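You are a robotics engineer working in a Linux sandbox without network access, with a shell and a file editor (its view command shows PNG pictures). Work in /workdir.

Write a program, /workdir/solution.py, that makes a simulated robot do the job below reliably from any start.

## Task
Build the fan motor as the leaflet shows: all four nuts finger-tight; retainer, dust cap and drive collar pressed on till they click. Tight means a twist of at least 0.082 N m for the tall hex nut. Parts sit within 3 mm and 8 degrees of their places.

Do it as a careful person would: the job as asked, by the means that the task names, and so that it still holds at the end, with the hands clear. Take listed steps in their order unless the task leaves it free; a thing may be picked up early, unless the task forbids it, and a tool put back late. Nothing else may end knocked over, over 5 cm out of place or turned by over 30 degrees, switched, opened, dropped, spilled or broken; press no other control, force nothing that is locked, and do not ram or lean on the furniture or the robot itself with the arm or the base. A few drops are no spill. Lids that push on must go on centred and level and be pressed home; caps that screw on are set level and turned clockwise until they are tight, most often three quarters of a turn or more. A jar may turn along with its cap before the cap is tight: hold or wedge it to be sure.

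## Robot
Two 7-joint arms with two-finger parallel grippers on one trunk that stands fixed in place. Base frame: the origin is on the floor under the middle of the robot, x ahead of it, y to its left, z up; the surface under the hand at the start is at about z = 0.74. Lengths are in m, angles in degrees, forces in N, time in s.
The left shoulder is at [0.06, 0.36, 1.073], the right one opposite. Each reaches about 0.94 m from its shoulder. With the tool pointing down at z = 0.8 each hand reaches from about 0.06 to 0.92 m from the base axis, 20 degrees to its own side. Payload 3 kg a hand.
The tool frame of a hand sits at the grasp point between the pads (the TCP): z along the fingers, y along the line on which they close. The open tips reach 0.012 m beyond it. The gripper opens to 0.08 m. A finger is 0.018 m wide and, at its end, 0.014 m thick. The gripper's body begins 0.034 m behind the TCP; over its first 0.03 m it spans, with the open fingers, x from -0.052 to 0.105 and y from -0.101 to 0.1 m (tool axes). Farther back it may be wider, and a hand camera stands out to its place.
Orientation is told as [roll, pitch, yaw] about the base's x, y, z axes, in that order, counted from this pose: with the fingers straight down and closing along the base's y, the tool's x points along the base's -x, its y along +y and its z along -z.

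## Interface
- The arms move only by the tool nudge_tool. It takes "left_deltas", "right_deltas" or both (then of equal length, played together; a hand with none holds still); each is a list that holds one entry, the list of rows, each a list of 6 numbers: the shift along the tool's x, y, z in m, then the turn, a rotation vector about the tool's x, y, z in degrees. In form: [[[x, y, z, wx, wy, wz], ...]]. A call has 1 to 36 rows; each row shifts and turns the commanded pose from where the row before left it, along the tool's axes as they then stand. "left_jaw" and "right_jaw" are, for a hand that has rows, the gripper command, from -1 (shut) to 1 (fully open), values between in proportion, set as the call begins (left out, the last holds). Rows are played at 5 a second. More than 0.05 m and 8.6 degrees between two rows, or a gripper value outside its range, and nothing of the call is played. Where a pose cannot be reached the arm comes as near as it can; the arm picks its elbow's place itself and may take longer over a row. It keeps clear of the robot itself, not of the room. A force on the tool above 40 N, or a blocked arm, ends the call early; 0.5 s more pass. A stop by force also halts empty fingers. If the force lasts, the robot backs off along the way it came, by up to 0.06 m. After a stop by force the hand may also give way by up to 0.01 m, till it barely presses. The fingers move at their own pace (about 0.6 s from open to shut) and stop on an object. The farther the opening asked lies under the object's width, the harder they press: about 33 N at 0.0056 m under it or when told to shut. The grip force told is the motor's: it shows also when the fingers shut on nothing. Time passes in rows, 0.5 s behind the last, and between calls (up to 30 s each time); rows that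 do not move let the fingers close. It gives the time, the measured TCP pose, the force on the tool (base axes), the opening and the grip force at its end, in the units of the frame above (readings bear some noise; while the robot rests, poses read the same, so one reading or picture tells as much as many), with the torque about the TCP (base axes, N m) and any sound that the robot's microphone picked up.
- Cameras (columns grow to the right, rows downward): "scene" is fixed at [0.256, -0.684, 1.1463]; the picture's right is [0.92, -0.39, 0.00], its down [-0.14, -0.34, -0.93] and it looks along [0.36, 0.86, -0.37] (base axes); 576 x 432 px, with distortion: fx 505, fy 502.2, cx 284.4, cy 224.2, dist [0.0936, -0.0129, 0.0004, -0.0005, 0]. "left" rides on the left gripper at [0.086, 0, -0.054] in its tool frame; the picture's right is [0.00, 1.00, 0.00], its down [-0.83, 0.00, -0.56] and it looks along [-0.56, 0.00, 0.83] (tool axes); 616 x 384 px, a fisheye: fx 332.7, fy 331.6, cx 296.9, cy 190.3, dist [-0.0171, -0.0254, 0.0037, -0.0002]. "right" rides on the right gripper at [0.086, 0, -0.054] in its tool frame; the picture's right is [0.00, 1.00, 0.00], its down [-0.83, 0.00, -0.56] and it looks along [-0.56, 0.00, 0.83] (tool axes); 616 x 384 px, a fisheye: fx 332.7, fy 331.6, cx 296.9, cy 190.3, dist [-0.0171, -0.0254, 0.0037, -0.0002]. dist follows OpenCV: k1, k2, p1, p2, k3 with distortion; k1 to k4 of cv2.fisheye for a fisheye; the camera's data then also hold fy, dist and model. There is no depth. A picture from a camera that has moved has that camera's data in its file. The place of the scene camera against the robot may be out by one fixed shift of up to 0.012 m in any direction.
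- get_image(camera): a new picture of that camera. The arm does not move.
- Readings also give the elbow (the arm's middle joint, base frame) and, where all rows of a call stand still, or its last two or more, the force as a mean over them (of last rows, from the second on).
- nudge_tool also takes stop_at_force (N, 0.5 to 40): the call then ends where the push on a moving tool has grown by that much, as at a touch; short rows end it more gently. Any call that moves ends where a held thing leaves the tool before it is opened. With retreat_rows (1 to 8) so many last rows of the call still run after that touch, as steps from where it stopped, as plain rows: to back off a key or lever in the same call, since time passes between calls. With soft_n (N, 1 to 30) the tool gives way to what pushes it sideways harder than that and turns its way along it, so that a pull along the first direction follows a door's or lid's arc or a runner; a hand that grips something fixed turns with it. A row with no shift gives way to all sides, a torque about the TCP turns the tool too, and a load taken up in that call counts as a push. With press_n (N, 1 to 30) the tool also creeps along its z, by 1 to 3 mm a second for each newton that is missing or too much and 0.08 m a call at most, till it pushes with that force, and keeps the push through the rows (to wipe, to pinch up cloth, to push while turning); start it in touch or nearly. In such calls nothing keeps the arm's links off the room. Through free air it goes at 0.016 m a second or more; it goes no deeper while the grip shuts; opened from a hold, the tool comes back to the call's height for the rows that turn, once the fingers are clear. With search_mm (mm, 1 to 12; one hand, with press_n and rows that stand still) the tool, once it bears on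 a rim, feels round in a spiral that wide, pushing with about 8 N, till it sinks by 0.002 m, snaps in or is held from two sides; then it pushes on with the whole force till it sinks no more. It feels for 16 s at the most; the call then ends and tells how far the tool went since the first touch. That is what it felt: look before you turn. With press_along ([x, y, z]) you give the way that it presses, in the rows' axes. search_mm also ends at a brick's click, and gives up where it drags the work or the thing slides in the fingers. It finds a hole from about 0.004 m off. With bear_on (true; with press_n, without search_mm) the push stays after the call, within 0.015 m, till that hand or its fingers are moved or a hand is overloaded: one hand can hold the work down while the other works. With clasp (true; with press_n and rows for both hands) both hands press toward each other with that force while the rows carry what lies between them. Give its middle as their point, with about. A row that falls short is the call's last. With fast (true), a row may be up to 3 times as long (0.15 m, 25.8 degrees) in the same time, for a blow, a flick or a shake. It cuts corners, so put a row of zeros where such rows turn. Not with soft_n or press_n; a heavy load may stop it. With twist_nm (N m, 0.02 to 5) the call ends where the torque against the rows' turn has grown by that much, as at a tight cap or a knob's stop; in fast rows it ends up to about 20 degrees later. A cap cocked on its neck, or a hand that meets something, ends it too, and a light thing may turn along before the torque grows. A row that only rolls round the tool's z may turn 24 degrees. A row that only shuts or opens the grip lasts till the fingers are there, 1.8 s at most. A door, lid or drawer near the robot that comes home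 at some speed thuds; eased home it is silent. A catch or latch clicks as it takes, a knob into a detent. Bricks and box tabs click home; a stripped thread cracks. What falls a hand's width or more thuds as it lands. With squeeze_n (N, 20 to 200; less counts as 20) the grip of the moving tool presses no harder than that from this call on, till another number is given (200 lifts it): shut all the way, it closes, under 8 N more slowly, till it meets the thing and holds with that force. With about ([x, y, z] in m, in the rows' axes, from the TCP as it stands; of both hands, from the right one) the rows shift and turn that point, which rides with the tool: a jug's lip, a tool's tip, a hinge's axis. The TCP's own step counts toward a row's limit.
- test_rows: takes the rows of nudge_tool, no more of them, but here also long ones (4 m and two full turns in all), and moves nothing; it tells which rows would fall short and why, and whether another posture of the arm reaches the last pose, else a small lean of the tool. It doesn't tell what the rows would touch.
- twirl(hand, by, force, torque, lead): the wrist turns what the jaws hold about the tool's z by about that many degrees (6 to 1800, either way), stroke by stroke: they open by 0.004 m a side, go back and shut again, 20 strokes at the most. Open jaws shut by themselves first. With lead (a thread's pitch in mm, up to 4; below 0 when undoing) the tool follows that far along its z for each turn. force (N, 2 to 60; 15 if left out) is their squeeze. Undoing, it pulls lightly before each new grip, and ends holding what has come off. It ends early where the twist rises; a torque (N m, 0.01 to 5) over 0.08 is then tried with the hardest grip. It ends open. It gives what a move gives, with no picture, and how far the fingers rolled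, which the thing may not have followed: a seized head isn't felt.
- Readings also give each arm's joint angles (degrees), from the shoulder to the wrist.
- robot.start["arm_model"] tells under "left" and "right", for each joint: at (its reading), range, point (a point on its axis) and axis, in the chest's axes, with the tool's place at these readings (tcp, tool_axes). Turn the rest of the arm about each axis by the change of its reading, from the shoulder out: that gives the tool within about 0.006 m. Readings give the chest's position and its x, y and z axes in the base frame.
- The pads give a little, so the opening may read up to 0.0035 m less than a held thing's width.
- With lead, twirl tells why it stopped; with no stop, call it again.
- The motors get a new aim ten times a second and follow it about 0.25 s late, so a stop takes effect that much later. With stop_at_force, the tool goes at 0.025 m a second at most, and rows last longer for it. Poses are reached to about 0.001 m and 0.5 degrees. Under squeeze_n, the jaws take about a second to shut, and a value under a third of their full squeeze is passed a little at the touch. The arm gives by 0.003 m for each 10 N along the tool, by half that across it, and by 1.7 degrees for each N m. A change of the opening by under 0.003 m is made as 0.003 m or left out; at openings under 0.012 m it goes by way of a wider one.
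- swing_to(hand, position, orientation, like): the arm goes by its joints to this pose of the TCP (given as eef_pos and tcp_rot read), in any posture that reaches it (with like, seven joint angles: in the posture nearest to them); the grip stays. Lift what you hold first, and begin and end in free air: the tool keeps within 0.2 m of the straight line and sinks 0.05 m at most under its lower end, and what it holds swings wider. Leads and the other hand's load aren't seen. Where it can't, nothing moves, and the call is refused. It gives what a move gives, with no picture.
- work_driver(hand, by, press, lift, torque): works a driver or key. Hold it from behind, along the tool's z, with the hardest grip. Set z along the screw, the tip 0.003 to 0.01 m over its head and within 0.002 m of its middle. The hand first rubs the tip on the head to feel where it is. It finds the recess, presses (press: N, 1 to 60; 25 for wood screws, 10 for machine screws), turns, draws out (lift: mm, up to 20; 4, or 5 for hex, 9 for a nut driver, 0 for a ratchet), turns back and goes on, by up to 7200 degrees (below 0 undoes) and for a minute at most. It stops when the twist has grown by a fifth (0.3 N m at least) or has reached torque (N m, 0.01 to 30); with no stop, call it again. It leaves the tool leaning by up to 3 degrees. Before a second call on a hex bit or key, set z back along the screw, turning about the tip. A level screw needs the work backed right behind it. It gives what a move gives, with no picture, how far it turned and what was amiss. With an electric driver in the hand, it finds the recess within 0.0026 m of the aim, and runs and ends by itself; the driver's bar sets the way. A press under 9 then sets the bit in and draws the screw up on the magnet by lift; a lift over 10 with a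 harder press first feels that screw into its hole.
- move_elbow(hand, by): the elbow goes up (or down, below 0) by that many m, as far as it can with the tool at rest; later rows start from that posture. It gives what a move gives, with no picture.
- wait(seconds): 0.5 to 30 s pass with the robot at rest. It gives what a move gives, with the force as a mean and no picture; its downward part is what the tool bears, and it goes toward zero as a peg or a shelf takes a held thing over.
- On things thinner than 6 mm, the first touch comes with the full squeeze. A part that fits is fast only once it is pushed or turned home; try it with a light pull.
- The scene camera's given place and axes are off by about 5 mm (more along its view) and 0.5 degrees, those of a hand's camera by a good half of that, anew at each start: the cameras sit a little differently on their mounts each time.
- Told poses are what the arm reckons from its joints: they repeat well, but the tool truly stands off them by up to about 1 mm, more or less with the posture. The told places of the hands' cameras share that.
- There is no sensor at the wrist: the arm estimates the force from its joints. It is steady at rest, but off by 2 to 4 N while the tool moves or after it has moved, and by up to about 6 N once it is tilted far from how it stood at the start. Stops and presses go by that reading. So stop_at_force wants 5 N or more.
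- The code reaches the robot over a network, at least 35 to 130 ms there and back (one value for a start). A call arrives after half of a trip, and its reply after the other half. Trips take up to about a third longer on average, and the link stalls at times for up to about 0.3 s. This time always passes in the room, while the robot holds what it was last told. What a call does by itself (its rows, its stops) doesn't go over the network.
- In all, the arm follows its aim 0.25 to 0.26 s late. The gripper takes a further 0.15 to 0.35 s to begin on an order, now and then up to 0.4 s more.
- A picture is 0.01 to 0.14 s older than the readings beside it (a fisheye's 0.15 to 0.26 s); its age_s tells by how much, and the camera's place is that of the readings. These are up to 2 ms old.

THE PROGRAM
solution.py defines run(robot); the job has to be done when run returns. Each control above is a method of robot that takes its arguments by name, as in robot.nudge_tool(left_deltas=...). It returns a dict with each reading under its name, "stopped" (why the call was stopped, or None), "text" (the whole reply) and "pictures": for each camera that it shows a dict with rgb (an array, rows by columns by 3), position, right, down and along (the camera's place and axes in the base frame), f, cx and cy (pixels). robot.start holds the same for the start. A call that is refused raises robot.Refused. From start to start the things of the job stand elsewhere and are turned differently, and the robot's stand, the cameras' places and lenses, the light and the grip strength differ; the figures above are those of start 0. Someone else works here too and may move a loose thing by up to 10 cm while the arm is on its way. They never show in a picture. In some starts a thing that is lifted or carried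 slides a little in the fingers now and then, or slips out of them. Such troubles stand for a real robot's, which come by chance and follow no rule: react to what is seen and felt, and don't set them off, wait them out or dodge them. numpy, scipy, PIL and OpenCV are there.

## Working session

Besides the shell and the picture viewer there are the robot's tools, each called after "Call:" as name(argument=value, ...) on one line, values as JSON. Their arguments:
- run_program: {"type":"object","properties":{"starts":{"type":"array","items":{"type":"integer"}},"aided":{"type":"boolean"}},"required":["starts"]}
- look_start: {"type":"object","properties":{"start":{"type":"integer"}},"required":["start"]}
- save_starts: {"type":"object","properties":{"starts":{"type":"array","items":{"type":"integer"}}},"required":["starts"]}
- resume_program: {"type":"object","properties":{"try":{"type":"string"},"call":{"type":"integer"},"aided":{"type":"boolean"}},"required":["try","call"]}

Start 0 reads:
t: 0.0
left_eef_pos: [0.5872, 0.2922, 1.0255]
left_tcp_rot: [0.0, 0.0, 0.0]
left_contact_force: [0.0, 0.0, 0.0]
left_moment: [0.0, 0.0, 0.0]
left_opening: 0.0801
left_finger_force: 0.0
left_joint angles: [5.3, 0.2, 2.1, 125.4, 0.0, 54.5, 7.4]
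left_elbow: [0.1429, 0.3491, 1.389]
right_eef_pos: [0.5233, -0.1517, 1.0391]
right_tcp_rot: [0.0, 0.0, 0.0]
right_contact_force: [0.0, 0.0, 0.0]
right_moment: [0.0, 0.0, 0.0]
right_opening: 0.0801
right_finger_force: 0.1
right_joint angles: [19.1, -4.7, 5.0, 129.1, 0.5, 55.7, 23.8]
right_elbow: [0.1108, -0.3349, 1.3951]
chest position: [-0.0001, 0.0001, 1.073]
chest axes: [[1.0, 0.0004, 0.0], [-0.0004, 1.0, 0.0], [0.0, 0.0, 1.0]]
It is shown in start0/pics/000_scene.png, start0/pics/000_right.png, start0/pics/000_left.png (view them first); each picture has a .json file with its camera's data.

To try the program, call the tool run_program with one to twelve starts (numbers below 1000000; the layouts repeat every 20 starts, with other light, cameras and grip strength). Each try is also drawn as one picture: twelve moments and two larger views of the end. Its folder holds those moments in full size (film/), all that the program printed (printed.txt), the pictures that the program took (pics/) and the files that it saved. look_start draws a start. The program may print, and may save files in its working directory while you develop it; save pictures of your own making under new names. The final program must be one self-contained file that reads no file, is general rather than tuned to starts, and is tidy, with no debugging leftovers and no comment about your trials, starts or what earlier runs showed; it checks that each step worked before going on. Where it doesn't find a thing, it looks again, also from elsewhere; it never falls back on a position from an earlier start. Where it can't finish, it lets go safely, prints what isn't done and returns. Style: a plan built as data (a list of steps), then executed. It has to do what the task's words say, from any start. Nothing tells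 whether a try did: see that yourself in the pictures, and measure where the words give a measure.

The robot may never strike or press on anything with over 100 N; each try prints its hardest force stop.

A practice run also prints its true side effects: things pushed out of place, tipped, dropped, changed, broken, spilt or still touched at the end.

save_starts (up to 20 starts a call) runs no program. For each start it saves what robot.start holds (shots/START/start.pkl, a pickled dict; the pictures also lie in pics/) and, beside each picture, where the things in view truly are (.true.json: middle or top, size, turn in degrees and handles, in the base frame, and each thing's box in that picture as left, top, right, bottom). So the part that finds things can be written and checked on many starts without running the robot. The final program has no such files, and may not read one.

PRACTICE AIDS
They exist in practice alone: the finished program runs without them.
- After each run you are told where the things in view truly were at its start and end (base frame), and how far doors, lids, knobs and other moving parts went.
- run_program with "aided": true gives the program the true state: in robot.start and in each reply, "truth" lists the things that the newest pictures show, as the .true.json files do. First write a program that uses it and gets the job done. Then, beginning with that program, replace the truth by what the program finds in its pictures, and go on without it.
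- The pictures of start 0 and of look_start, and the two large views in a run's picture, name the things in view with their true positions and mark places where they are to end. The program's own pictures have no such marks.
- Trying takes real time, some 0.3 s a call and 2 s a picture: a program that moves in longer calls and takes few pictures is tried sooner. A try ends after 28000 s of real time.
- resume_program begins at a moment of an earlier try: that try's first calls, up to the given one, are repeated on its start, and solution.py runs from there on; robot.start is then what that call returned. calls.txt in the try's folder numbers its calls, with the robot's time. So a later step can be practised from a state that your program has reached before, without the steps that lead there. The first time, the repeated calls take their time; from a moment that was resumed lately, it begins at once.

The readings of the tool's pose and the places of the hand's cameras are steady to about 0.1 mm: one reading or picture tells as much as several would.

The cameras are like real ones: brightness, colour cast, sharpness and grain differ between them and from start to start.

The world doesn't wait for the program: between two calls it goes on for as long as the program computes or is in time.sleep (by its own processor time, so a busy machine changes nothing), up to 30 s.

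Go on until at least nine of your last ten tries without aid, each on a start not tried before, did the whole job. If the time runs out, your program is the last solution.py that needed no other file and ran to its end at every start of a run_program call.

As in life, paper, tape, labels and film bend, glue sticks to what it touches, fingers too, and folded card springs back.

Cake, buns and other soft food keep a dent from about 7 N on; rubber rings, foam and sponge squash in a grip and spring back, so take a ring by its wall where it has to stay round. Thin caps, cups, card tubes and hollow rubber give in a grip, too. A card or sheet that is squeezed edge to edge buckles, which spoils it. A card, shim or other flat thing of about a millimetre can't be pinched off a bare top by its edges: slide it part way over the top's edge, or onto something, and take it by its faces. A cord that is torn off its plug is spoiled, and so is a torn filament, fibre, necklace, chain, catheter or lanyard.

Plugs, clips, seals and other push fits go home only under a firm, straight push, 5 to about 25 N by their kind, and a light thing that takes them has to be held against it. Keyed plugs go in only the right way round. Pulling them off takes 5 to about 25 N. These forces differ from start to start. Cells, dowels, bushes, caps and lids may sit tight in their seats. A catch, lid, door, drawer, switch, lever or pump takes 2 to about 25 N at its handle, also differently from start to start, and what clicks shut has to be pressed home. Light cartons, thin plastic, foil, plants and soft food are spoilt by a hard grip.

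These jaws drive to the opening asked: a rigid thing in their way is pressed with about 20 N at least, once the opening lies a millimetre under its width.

```bash
cd /workdir; ls -laR . | head -50; cat start0/pics/*.json; nproc; free -g; python3 -c "import cv2,scipy,numpy;print(cv2.__version__,scipy.__version__,numpy.__version__)"
```

```text
.:
total 16
drwxr-xr-x  4 agent agent 4096 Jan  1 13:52 .
drwxr-xr-x 22 root  root  4096 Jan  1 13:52 ..
drwxr-xr-x  2 agent agent 4096 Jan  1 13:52 pics
drwxr-xr-x  3 agent agent 4096 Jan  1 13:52 start0

./pics:
total 8
drwxr-xr-x 2 agent agent 4096 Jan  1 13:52 .
drwxr-xr-x 4 agent agent 4096 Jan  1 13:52 ..

./start0:
total 12
drwxr-xr-x 3 agent agent 4096 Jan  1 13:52 .
drwxr-xr-x 4 agent agent 4096 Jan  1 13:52 ..
drwxr-xr-x 2 agent agent 4096 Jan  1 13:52 pics

./start0/pics:
total 1144
drwxr-xr-x 2 agent agent   4096 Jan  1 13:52 .
drwxr-xr-x 3 agent agent   4096 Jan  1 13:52 ..
-rw-r--r-- 1 agent agent    274 Jan  1  1970 000_left.json
-rw-r--r-- 1 agent agent 393481 Jan  1  1970 000_left.png
-rw-r--r-- 1 agent agent    271 Jan  1  1970 000_right.json
-rw-r--r-- 1 agent agent 367057 Jan  1  1970 000_right.png
-rw-r--r-- 1 agent agent    275 Jan  1  1970 000_scene.json
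-rw-r--r-- 1 agent agent 380958 Jan  1  1970 000_scene.png
{"position": [0.5007, 0.2923, 1.0806], "right": [-0.0003, 1.0, 0.0003], "down": [0.8268, -0.0001, 0.5625], "along": [0.5625, 0.0004, -0.8268], "f": 332.7, "cx": 296.9, "cy": 190.3, "fy": 331.6, "dist": [-0.0171, -0.0254, 0.0037, -0.0002], "model": "fisheye", "age_s": 0.198}{"position": [0.4366, -0.1507, 1.0934], "right": [-0.0012, 1.0, -0.0], "down": [0.8268, 0.001, 0.5625], "along": [0.5625, 0.0006, -0.8268], "f": 332.7, "cx": 296.9, "cy": 190.3, "fy": 331.6, "dist": [-0.0171, -0.0254, 0.0037, -0.0002], "model": "fisheye", "age_s": 0.184}{"position": [0.256, -0.684, 1.1463], "right": [0.9219, -0.3875, 0.0], "down": [-0.142, -0.3379, -0.9304], "along": [0.3605, 0.8577, -0.3665], "f": 505.0, "cx": 284.4, "cy": 224.2, "fy": 502.2, "dist": [0.0936, -0.0129, 0.0004, -0.0005, 0], "model": "radial", "age_s": 0.029}2
               total        used        free      shared  buff/cache   available
Mem:               3           0           3           0           0           3
Swap:              0           0           0
4.12.0 1.16.1 2.3.5
```

View /workdir/start0/pics/000_scene.png

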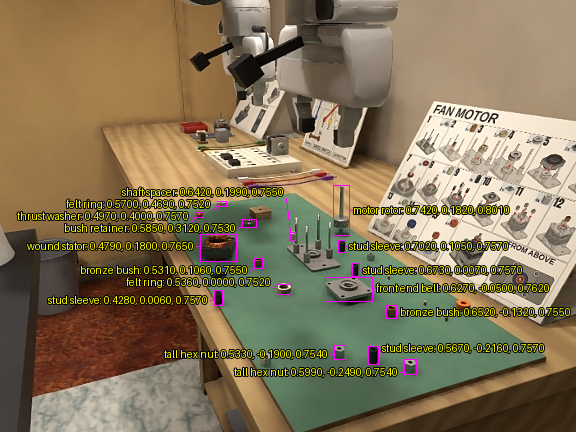

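View /workdir/start0/pics/000_right.png

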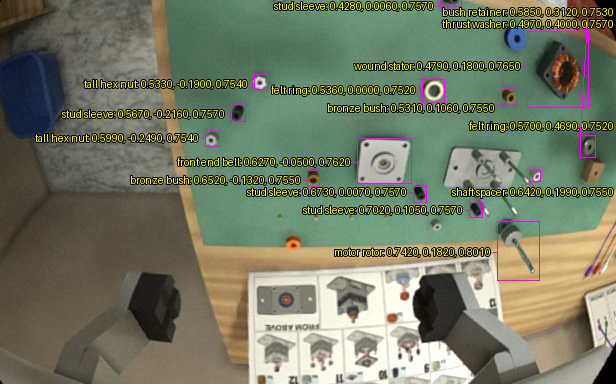

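View /workdir/start0/pics/000_left.png

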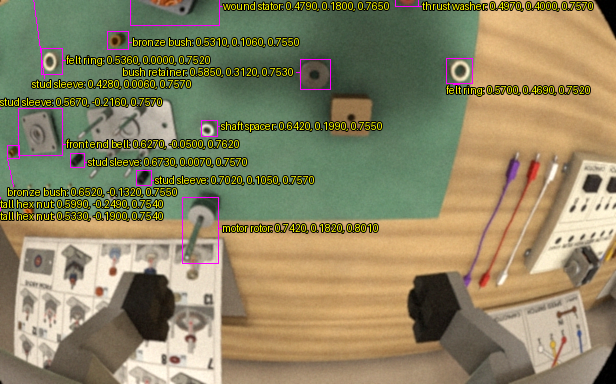

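Call:
save_starts(starts=[0,1,2,3,4,5,6,7,8,9,10,11,12,13,14,15,16,17,18,19])

```text
shots/0: start.pkl, pics/000_scene.true.json, pics/000_right.true.json, pics/000_left.true.json
shots/1: start.pkl, pics/000_scene.true.json, pics/000_right.true.json, pics/000_left.true.json
shots/2: start.pkl, pics/000_scene.true.json, pics/000_right.true.json, pics/000_left.true.json
shots/3: start.pkl, pics/000_scene.true.json, pics/000_right.true.json, pics/000_left.true.json
shots/4: start.pkl, pics/000_scene.true.json, pics/000_right.true.json, pics/000_left.true.json
shots/5: start.pkl, pics/000_scene.true.json, pics/000_right.true.json, pics/000_left.true.json
shots/6: start.pkl, pics/000_scene.true.json, pics/000_right.true.json, pics/000_left.true.json
shots/7: start.pkl, pics/000_scene.true.json, pics/000_right.true.json, pics/000_left.true.json
shots/8: start.pkl, pics/000_scene.true.json, pics/000_right.true.json, pics/000_left.true.json
shots/9: start.pkl, pics/000_scene.true.json, pics/000_right.true.json, pics/000_left.true.json
shots/10: start.pkl, pics/000_scene.true.json, pics/000_right.true.json, pics/000_left.true.json
shots/11: start.pkl, pics/000_scene.true.json, pics/000_right.true.json, pics/000_left.true.json
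shots/12: start.pkl, pics/000_scene.true.json, pics/000_right.true.json, pics/000_left.true.json
shots/13: start.pkl, pics/000_scene.true.json, pics/000_right.true.json, pics/000_left.true.json
shots/14: start.pkl, pics/000_scene.true.json, pics/000_right.true.json, pics/000_left.true.json
shots/15: start.pkl, pics/000_scene.true.json, pics/000_right.true.json, pics/000_left.true.json
shots/16: start.pkl, pics/000_scene.true.json, pics/000_right.true.json, pics/000_left.true.json
shots/17: start.pkl, pics/000_scene.true.json, pics/000_right.true.json, pics/000_left.true.json
shots/18: start.pkl, pics/000_scene.true.json, pics/000_right.true.json, pics/000_left.true.json
shots/19: start.pkl, pics/000_scene.true.json, pics/000_right.true.json, pics/000_left.true.json
```

Call:
look_start(start=1)

```text
t: 0.0
left_eef_pos: [0.511, 0.1773, 1.0836]
left_tcp_rot: [0.0, 0.0, 0.0]
left_contact_force: [0.0, 0.0, 0.0]
left_moment: [0.0, 0.0, 0.0]
left_opening: 0.08
left_finger_force: 0.1
left_joint angles: [16.3, -11.0, 5.5, 129.0, 1.2, 61.9, 21.1]
left_elbow: [0.077, 0.3471, 1.3992]
right_eef_pos: [0.5131, -0.2431, 1.0942]
right_tcp_rot: [0.0, 0.0, 0.0]
right_contact_force: [0.0, 0.0, 0.0]
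right_moment: [0.0, 0.0, 0.0]
right_opening: 0.08
right_finger_force: 0.1
right_joint angles: [6.4, -14.8, 7.5, 131.3, 2.1, 63.4, 12.7]
right_elbow: [0.0571, -0.3489, 1.3989]
chest position: [-0.0, 0.0001, 1.0731]
chest axes: [[1.0, 0.0004, 0.0], [-0.0004, 1.0, 0.0], [0.0, 0.0, 1.0]]
pictures: runs/002_start1/pics/000_scene.png, runs/002_start1/pics/000_right.png, runs/002_start1/pics/000_left.png
```

```bash
cd /workdir; ls -R shots/0 runs; for c in scene right left; do echo $c; cat shots/0/pics/000_$c.true.json; echo; done; python3 -c "
import pickle
d=pickle.load(open('shots/0/start.pkl','rb'))
for k,v in d.items():
    if k!='pictures': print(k,repr(v)[:3000])
for c,p in d['pictures'].items(): print(c,{k:(v if k!='rgb' else v.shape) for k,v in p.items()})
"
```

```text
runs:
002_start1

runs/002_start1:
pics

runs/002_start1/pics:
000_left.json
000_left.png
000_right.json
000_right.png
000_scene.json
000_scene.png

shots/0:
pics
start.pkl

shots/0/pics:
000_left.json
000_left.png
000_left.true.json
000_right.json
000_right.png
000_right.true.json
000_scene.json
000_scene.png
000_scene.true.json
scene
{"time_s": 0.0, "things": [{"name": "bronze bush", "centre": [0.531, 0.106, 0.755], "size": [0.014, 0.014, 0.014], "yaw": -109.0, "tilt": 0, "foot_top_z": [0.748, 0.762], "box": [254, 258, 262, 268]}, {"name": "felt ring", "centre": [0.57, 0.469, 0.752], "size": [0.023, 0.023, 0.009], "yaw": 71.0, "tilt": 0, "foot_top_z": [0.748, 0.757], "box": [217, 201, 226, 206]}, {"name": "bronze bush", "centre": [0.652, -0.132, 0.755], "size": [0.014, 0.014, 0.014], "yaw": -32.0, "tilt": 0, "foot_top_z": [0.748, 0.762], "box": [386, 305, 396, 318]}, {"name": "felt ring", "centre": [0.536, 0.0, 0.752], "size": [0.023, 0.023, 0.009], "yaw": -35.0, "tilt": 0, "foot_top_z": [0.748, 0.757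], "box": [277, 284, 291, 294]}, {"name": "wound stator", "centre": [0.479, 0.18, 0.765], "size": [0.058, 0.058, 0.034], "yaw": 153.0, "tilt": 0, "foot_top_z": [0.748, 0.782], "box": [200, 234, 236, 261]}, {"name": "motor rotor", "centre": [0.742, 0.182, 0.801], "size": [0.033, 0.033, 0.107], "yaw": 45.0, "tilt": 0, "foot_top_z": [0.748, 0.855], "box": [333, 185, 349, 235]}, {"name": "thrust washer", "centre": [0.497, 0.4, 0.757], "size": [0.019, 0.019, 0.004], "yaw": -90.0, "tilt": 0, "foot_top_z": [0.755, 0.759], "box": [195, 212, 203, 217]}, {"name": "shaft spacer", "centre": [0.642, 0.199, 0.755], "size": [0.014, 0.014, 0.014], "yaw": -176.0, "tilt": 0, "foot_top_z": [0.748, 0.761], "box": [290, 232, 295, 240]}, {"name": "front end bell", "centre": [0.627, -0.05, 0.762], "size": [0.058, 0.058, 0.012], "yaw": -90.0, "tilt": 0, "foot_top_z": [0.756, 0.767], "box": [325, 277, 372, 301]}, {"name": "stud sleeve", "centre": [0.673, 0.007, 0.757], "size": [0.012, 0.012, 0.019], "yaw": -103.0, "tilt": 0, "foot_top_z": [0.748, 0.767], "box": [352, 263, 359, 276]}, {"name": "stud sleeve", "centre": [0.428, 0.006, 0.757], "size": [0.012, 0.012, 0.019], "yaw": -77.0, "tilt": 0, "foot_top_z": [0.748, 0.767], "box": [214, 290, 222, 305]}, {"name": "stud sleeve", "centre": [0.567, -0.216, 0.757], "size": [0.012, 0.012, 0.019], "yaw": 98.0, "tilt": 0, "foot_top_z": [0.748, 0.767], "box": [368, 346, 378, 364]}, {"name": "stud sleeve", "centre": [0.702, 0.105, 0.757], "size": [0.012, 0.012, 0.019], "yaw": -39.0, "tilt": 0, "foot_top_z": [0.748, 0.767], "box": [338, 240, 345, 252]}, {"name": "bush retainer", "centre": [0.585, 0.312, 0.753], "size": [0.03, 0.03, 0.01], "yaw": 135.0, "tilt": 0, "foot_top_z": [0.748, 0.758], "box": [242, 219, 256, 227]}, {"name": "tall hex nut", "centre":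 [0.599, -0.249, 0.754], "size": [0.012, 0.014, 0.012], "yaw": -146.0, "tilt": 0, "foot_top_z": [0.748, 0.76], "box": [404, 359, 416, 374]}, {"name": "tall hex nut", "centre": [0.533, -0.19, 0.754], "size": [0.012, 0.014, 0.012], "yaw": 160.0, "tilt": 0, "foot_top_z": [0.748, 0.76], "box": [334, 345, 345, 359]}]}
right
{"time_s": 0.0, "things": [{"name": "bronze bush", "centre": [0.531, 0.106, 0.755], "size": [0.014, 0.014, 0.014], "yaw": -109.0, "tilt": 0, "foot_top_z": [0.748, 0.762], "box": [501, 88, 517, 105]}, {"name": "felt ring", "centre": [0.57, 0.469, 0.752], "size": [0.023, 0.023, 0.009], "yaw": 71.0, "tilt": 0, "foot_top_z": [0.748, 0.757], "box": [624, 138, 633, 153]}, {"name": "bronze bush", "centre": [0.652, -0.132, 0.755], "size": [0.014, 0.014, 0.014], "yaw": -32.0, "tilt": 0, "foot_top_z": [0.748, 0.762], "box": [307, 170, 319, 186]}, {"name": "felt ring", "centre": [0.536, 0.0, 0.752], "size": [0.023, 0.023, 0.009], "yaw": -35.0, "tilt": 0, "foot_top_z": [0.748, 0.757], "box": [422, 79, 444, 102]}, {"name": "wound stator", "centre": [0.479, 0.18, 0.765], "size": [0.058, 0.058, 0.034], "yaw": 153.0, "tilt": 0, "foot_top_z": [0.748, 0.782], "box": [527, 31, 588, 107]}, {"name": "motor rotor", "centre": [0.742, 0.182, 0.801], "size": [0.033, 0.033, 0.107], "yaw": 45.0, "tilt": 0, "foot_top_z": [0.748, 0.855], "box": [497, 221, 539, 280]}, {"name": "thrust washer", "centre": [0.497, 0.4, 0.757], "size": [0.019, 0.019, 0.004], "yaw": -90.0, "tilt": 0, "foot_top_z": [0.755, 0.759], "box": [621, 99, 630, 114]}, {"name": "shaft spacer", "centre": [0.642, 0.199, 0.755], "size": [0.014, 0.014, 0.014], "yaw": -176.0, "tilt": 0, "foot_top_z": [0.748, 0.761], "box": [529, 169, 540, 181]}, {"name": "front end bell", "centre": [0.627, -0.05, 0.762], "size": [0.058, 0.058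, 0.012], "yaw": -90.0, "tilt": 0, "foot_top_z": [0.756, 0.767], "box": [357, 138, 411, 183]}, {"name": "stud sleeve", "centre": [0.673, 0.007, 0.757], "size": [0.012, 0.012, 0.019], "yaw": -103.0, "tilt": 0, "foot_top_z": [0.748, 0.767], "box": [413, 186, 426, 202]}, {"name": "stud sleeve", "centre": [0.428, 0.006, 0.757], "size": [0.012, 0.012, 0.019], "yaw": -77.0, "tilt": 0, "foot_top_z": [0.748, 0.767], "box": [440, -10, 461, 6]}, {"name": "stud sleeve", "centre": [0.567, -0.216, 0.757], "size": [0.012, 0.012, 0.019], "yaw": 98.0, "tilt": 0, "foot_top_z": [0.748, 0.767], "box": [231, 104, 245, 121]}, {"name": "stud sleeve", "centre": [0.702, 0.105, 0.757], "size": [0.012, 0.012, 0.019], "yaw": -39.0, "tilt": 0, "foot_top_z": [0.748, 0.767], "box": [469, 202, 482, 217]}, {"name": "bush retainer", "centre": [0.585, 0.312, 0.753], "size": [0.03, 0.03, 0.01], "yaw": 135.0, "tilt": 0, "foot_top_z": [0.748, 0.758], "box": [580, 135, 595, 157]}, {"name": "tall hex nut", "centre": [0.599, -0.249, 0.754], "size": [0.012, 0.014, 0.012], "yaw": -146.0, "tilt": 0, "foot_top_z": [0.748, 0.76], "box": [205, 131, 219, 146]}, {"name": "tall hex nut", "centre": [0.533, -0.19, 0.754], "size": [0.012, 0.014, 0.012], "yaw": 160.0, "tilt": 0, "foot_top_z": [0.748, 0.76], "box": [254, 74, 267, 89]}]}
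left
{"time_s": 0.0, "things": [{"name": "bronze bush", "centre": [0.531, 0.106, 0.755], "size": [0.014, 0.014, 0.014], "yaw": -109.0, "tilt": 0, "foot_top_z": [0.748, 0.762], "box": [107, 31, 128, 49]}, {"name": "felt ring", "centre": [0.57, 0.469, 0.752], "size": [0.023, 0.023, 0.009], "yaw": 71.0, "tilt": 0, "foot_top_z": [0.748, 0.757], "box": [446, 58, 472, 83]}, {"name": "bronze bush", "centre": [0.652, -0.132, 0.755], "size": [0.014, 0.014, 0.014], "yaw": -32.0, "tilt": 0, "foot_top_z": [0.748, 0.762], "box": [7, 145, 19, 158]}, {"name": "felt ring", "centre": [0.536, 0.0, 0.752], "size": [0.023, 0.023, 0.009], "yaw": -35.0, "tilt": 0, "foot_top_z": [0.748, 0.757], "box": [41, 48, 62, 74]}, {"name": "wound stator", "centre": [0.479, 0.18, 0.765], "size": [0.058, 0.058, 0.034], "yaw": 153.0, "tilt": 0, "foot_top_z": [0.748, 0.782], "box": [130, -62, 219, 25]}, {"name": "motor rotor", "centre": [0.742, 0.182, 0.801], "size": [0.033, 0.033, 0.107], "yaw": 45.0, "tilt": 0, "foot_top_z": [0.748, 0.855], "box": [182, 197, 218, 263]}, {"name": "thrust washer", "centre": [0.497, 0.4, 0.757], "size": [0.019, 0.019, 0.004], "yaw": -90.0, "tilt": 0, "foot_top_z": [0.755, 0.759], "box": [395, -15, 418, 6]}, {"name": "shaft spacer", "centre": [0.642, 0.199, 0.755], "size": [0.014, 0.014, 0.014], "yaw": -176.0, "tilt": 0, "foot_top_z": [0.748, 0.761], "box": [201, 120, 217, 136]}, {"name": "front end bell", "centre": [0.627, -0.05, 0.762], "size": [0.058, 0.058, 0.012], "yaw": -90.0, "tilt": 0, "foot_top_z": [0.756, 0.767], "box": [18, 108, 62, 155]}, {"name": "stud sleeve", "centre": [0.673, 0.007, 0.757], "size": [0.012, 0.012, 0.019], "yaw": -103.0, "tilt": 0, "foot_top_z": [0.748, 0.767], "box": [70, 153, 84, 167]}, {"name": "stud sleeve", "centre": [0.428, 0.006, 0.757], "size":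 [0.012, 0.012, 0.019], "yaw": -77.0, "tilt": 0, "foot_top_z": [0.748, 0.767], "box": [32, -33, 57, -9]}, {"name": "stud sleeve", "centre": [0.567, -0.216, 0.757], "size": [0.012, 0.012, 0.019], "yaw": 98.0, "tilt": 0, "foot_top_z": [0.748, 0.767], "box": [-33, 103, -21, 117]}, {"name": "stud sleeve", "centre": [0.702, 0.105, 0.757], "size": [0.012, 0.012, 0.019], "yaw": -39.0, "tilt": 0, "foot_top_z": [0.748, 0.767], "box": [136, 170, 151, 185]}, {"name": "bush retainer", "centre": [0.585, 0.312, 0.753], "size": [0.03, 0.03, 0.01], "yaw": 135.0, "tilt": 0, "foot_top_z": [0.748, 0.758], "box": [300, 59, 330, 89]}, {"name": "tall hex nut", "centre": [0.599, -0.249, 0.754], "size": [0.012, 0.014, 0.012], "yaw": -146.0, "tilt": 0, "foot_top_z": [0.748, 0.76], "box": [-33, 123, -24, 135]}, {"name": "tall hex nut", "centre": [0.533, -0.19, 0.754], "size": [0.012, 0.014, 0.012], "yaw": 160.0, "tilt": 0, "foot_top_z": [0.748, 0.76], "box": [-28, 80, -17, 95]}]}
stopped None
text 't: 0.0\nleft_eef_pos: [0.5872, 0.2922, 1.0255]\nleft_tcp_rot: [0.0, 0.0, 0.0]\nleft_contact_force: [0.0, 0.0, 0.0]\nleft_moment: [0.0, 0.0, 0.0]\nleft_opening: 0.0801\nleft_finger_force: 0.0\nleft_joint angles: [5.3, 0.2, 2.1, 125.4, 0.0, 54.5, 7.4]\nleft_elbow: [0.1429, 0.3491, 1.389]\nright_eef_pos: [0.5233, -0.1517, 1.0391]\nright_tcp_rot: [0.0, 0.0, 0.0]\nright_contact_force: [0.0, 0.0, 0.0]\nright_moment: [0.0, 0.0, 0.0]\nright_opening: 0.0801\nright_finger_force: 0.1\nright_joint angles: [19.1, -4.7, 5.0, 129.1, 0.5, 55.7, 23.8]\nright_elbow: [0.1108, -0.3349, 1.3951]\nchest position: [-0.0001, 0.0001, 1.073]\nchest axes: [[1.0, 0.0004, 0.0], [-0.0004, 1.0, 0.0], [0.0, 0.0, 1.0]]'
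t 0.0
left_eef_pos [0.5872, 0.2922, 1.0255]
left_tcp_rot [0.0, 0.0, 0.0]
left_contact_force [0.0, 0.0, 0.0]
left_moment [0.0, 0.0, 0.0]
left_opening 0.0801
left_finger_force 0.0
left_joint angles [5.3, 0.2, 2.1, 125.4, 0.0, 54.5, 7.4]
left_elbow [0.1429, 0.3491, 1.389]
right_eef_pos [0.5233, -0.1517, 1.0391]
right_tcp_rot [0.0, 0.0, 0.0]
right_contact_force [0.0, 0.0, 0.0]
right_moment [0.0, 0.0, 0.0]
right_opening 0.0801
right_finger_force 0.1
right_joint angles [19.1, -4.7, 5.0, 129.1, 0.5, 55.7, 23.8]
right_elbow [0.1108, -0.3349, 1.3951]
chest position [-0.0001, 0.0001, 1.073]
chest axes [[1.0, 0.0004, 0.0], [-0.0004, 1.0, 0.0], [0.0, 0.0, 1.0]]
arm_model {'left': {'at': [5.28, 0.17, 2.08, 125.37, -0.01, 54.47, 7.37], 'range': [[-164.0, 164.0], [-99.0, 99.0], [-164.0, 164.0], [6.0, 174.0], [-164.0, 164.0], [-33.0, 179.0], [-209.0, 119.0]], 'point': [[0.06, 0.36, 0.0], [0.06, 0.36, 0.0], [0.0609, 0.3599, 0.316], [0.1427, 0.3493, 0.3158], [0.5002, 0.3031, 0.1597], [0.5002, 0.3031, 0.1597], [0.5875, 0.2918, 0.0527]], 'axis': [[0.0, 0.0, -1.0], [0.0921, 0.9958, 0.0], [-0.0029, 0.0003, -1.0], [0.1282, 0.9917, -0.0001], [-0.807, 0.1044, 0.5812], [0.1284, 0.9917, 0.0001], [0.0001, -0.0001, 1.0]], 'slides': [False, False, False, False, False, False, False], 'tcp': [0.5875, 0.2918, -0.0473], 'tool_axes': [[-1.0, 0.0001, 0.0001], [0.0001, 1.0, 0.0001], [-0.0001, 0.0001, -1.0]]}, 'right': {'at': [19.11, -4.72, 5.01, 129.06, 0.49, 55.65, 23.81], 'range': [[-164.0, 164.0], [-99.0, 99.0], [-164.0, 164.0], [6.0, 174.0], [-164.0, 164.0], [-33.0, 179.0], [-209.0, 119.0]], 'point': [[0.06, -0.36, 0.0], [0.06, -0.36, 0.0], [0.0354, -0.3685, 0.3149], [0.1105, -0.3349, 0.3217], [0.4428, -0.1874, 0.1731], [0.4428, -0.1874, 0.1731], [0.5233, -0.1518, 0.0661]], 'axis': [[0.0, 0.0, 1.0], [-0.3274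, 0.9449, 0.0], [-0.0777, -0.0269, 0.9966], [-0.4084, 0.9128, -0.0072], [0.7552, 0.3335, -0.5643], [-0.404, 0.9148, -0.0001], [-0.0001, -0.0001, -1.0]], 'slides': [False, False, False, False, False, False, False], 'tcp': [0.5232, -0.1518, -0.0339], 'tool_axes': [[-1.0, -0.0003, 0.0001], [-0.0003, 1.0, -0.0001], [-0.0001, -0.0001, -1.0]]}}
scene {'position': array([ 0.256 , -0.684 ,  1.1463]), 'right': array([ 0.9219, -0.3875,  0.    ]), 'down': array([-0.142 , -0.3379, -0.9304]), 'along': array([ 0.3605,  0.8577, -0.3665]), 'f': 505.0, 'cx': 284.4, 'cy': 224.2, 'fy': 502.2, 'dist': array([ 0.0936, -0.0129,  0.0004, -0.0005,  0.    ]), 'model': 'radial', 'age_s': 0.029, 'rgb': (432, 576, 3)}
right {'position': array([ 0.4366, -0.1507,  1.0934]), 'right': array([-0.0012,  1.    , -0.    ]), 'down': array([0.8268, 0.001 , 0.5625]), 'along': array([ 5.625e-01,  6.000e-04, -8.268e-01]), 'f': 332.7, 'cx': 296.9, 'cy': 190.3, 'fy': 331.6, 'dist': array([-0.0171, -0.0254,  0.0037, -0.0002]), 'model': 'fisheye', 'age_s': 0.184, 'rgb': (384, 616, 3)}
left {'position': array([0.5007, 0.2923, 1.0806]), 'right': array([-3.e-04,  1.e+00,  3.e-04]), 'down': array([ 8.268e-01, -1.000e-04,  5.625e-01]), 'along': array([ 5.625e-01,  4.000e-04, -8.268e-01]), 'f': 332.7, 'cx': 296.9, 'cy': 190.3, 'fy': 331.6, 'dist': array([-0.0171, -0.0254,  0.0037, -0.0002]), 'model': 'fisheye', 'age_s': 0.198, 'rgb': (384, 616, 3)}
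```

View /workdir/runs/002_start1/pics/000_scene.png

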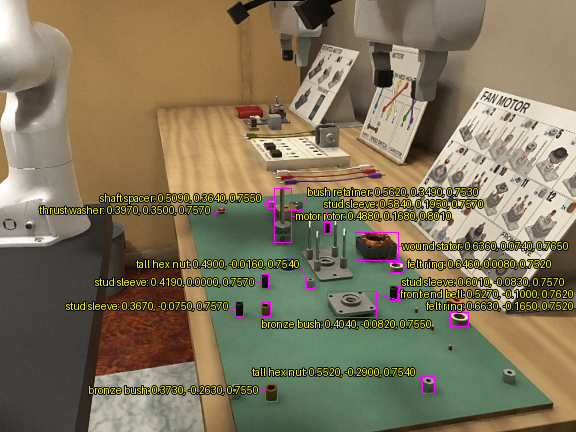

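```bash
cd /workdir; mkdir -p v; python3 -c "
import cv2,numpy as np
im=cv2.imread('shots/0/pics/000_scene.png')
cv2.imwrite('v/a.png',cv2.resize(im,None,fx=2.5,fy=2.5,interpolation=cv2.INTER_CUBIC))
ims=[cv2.imread(f'shots/{i}/pics/000_scene.png') for i in range(20)]
rows=[np.hstack([cv2.resize(x,None,fx=0.7,fy=0.7,interpolation=cv2.INTER_AREA) for x in ims[r*5:r*5+5]]) for r in range(4)]
cv2.imwrite('v/b.png',np.vstack(rows))
"
```

```text
(no output)
```

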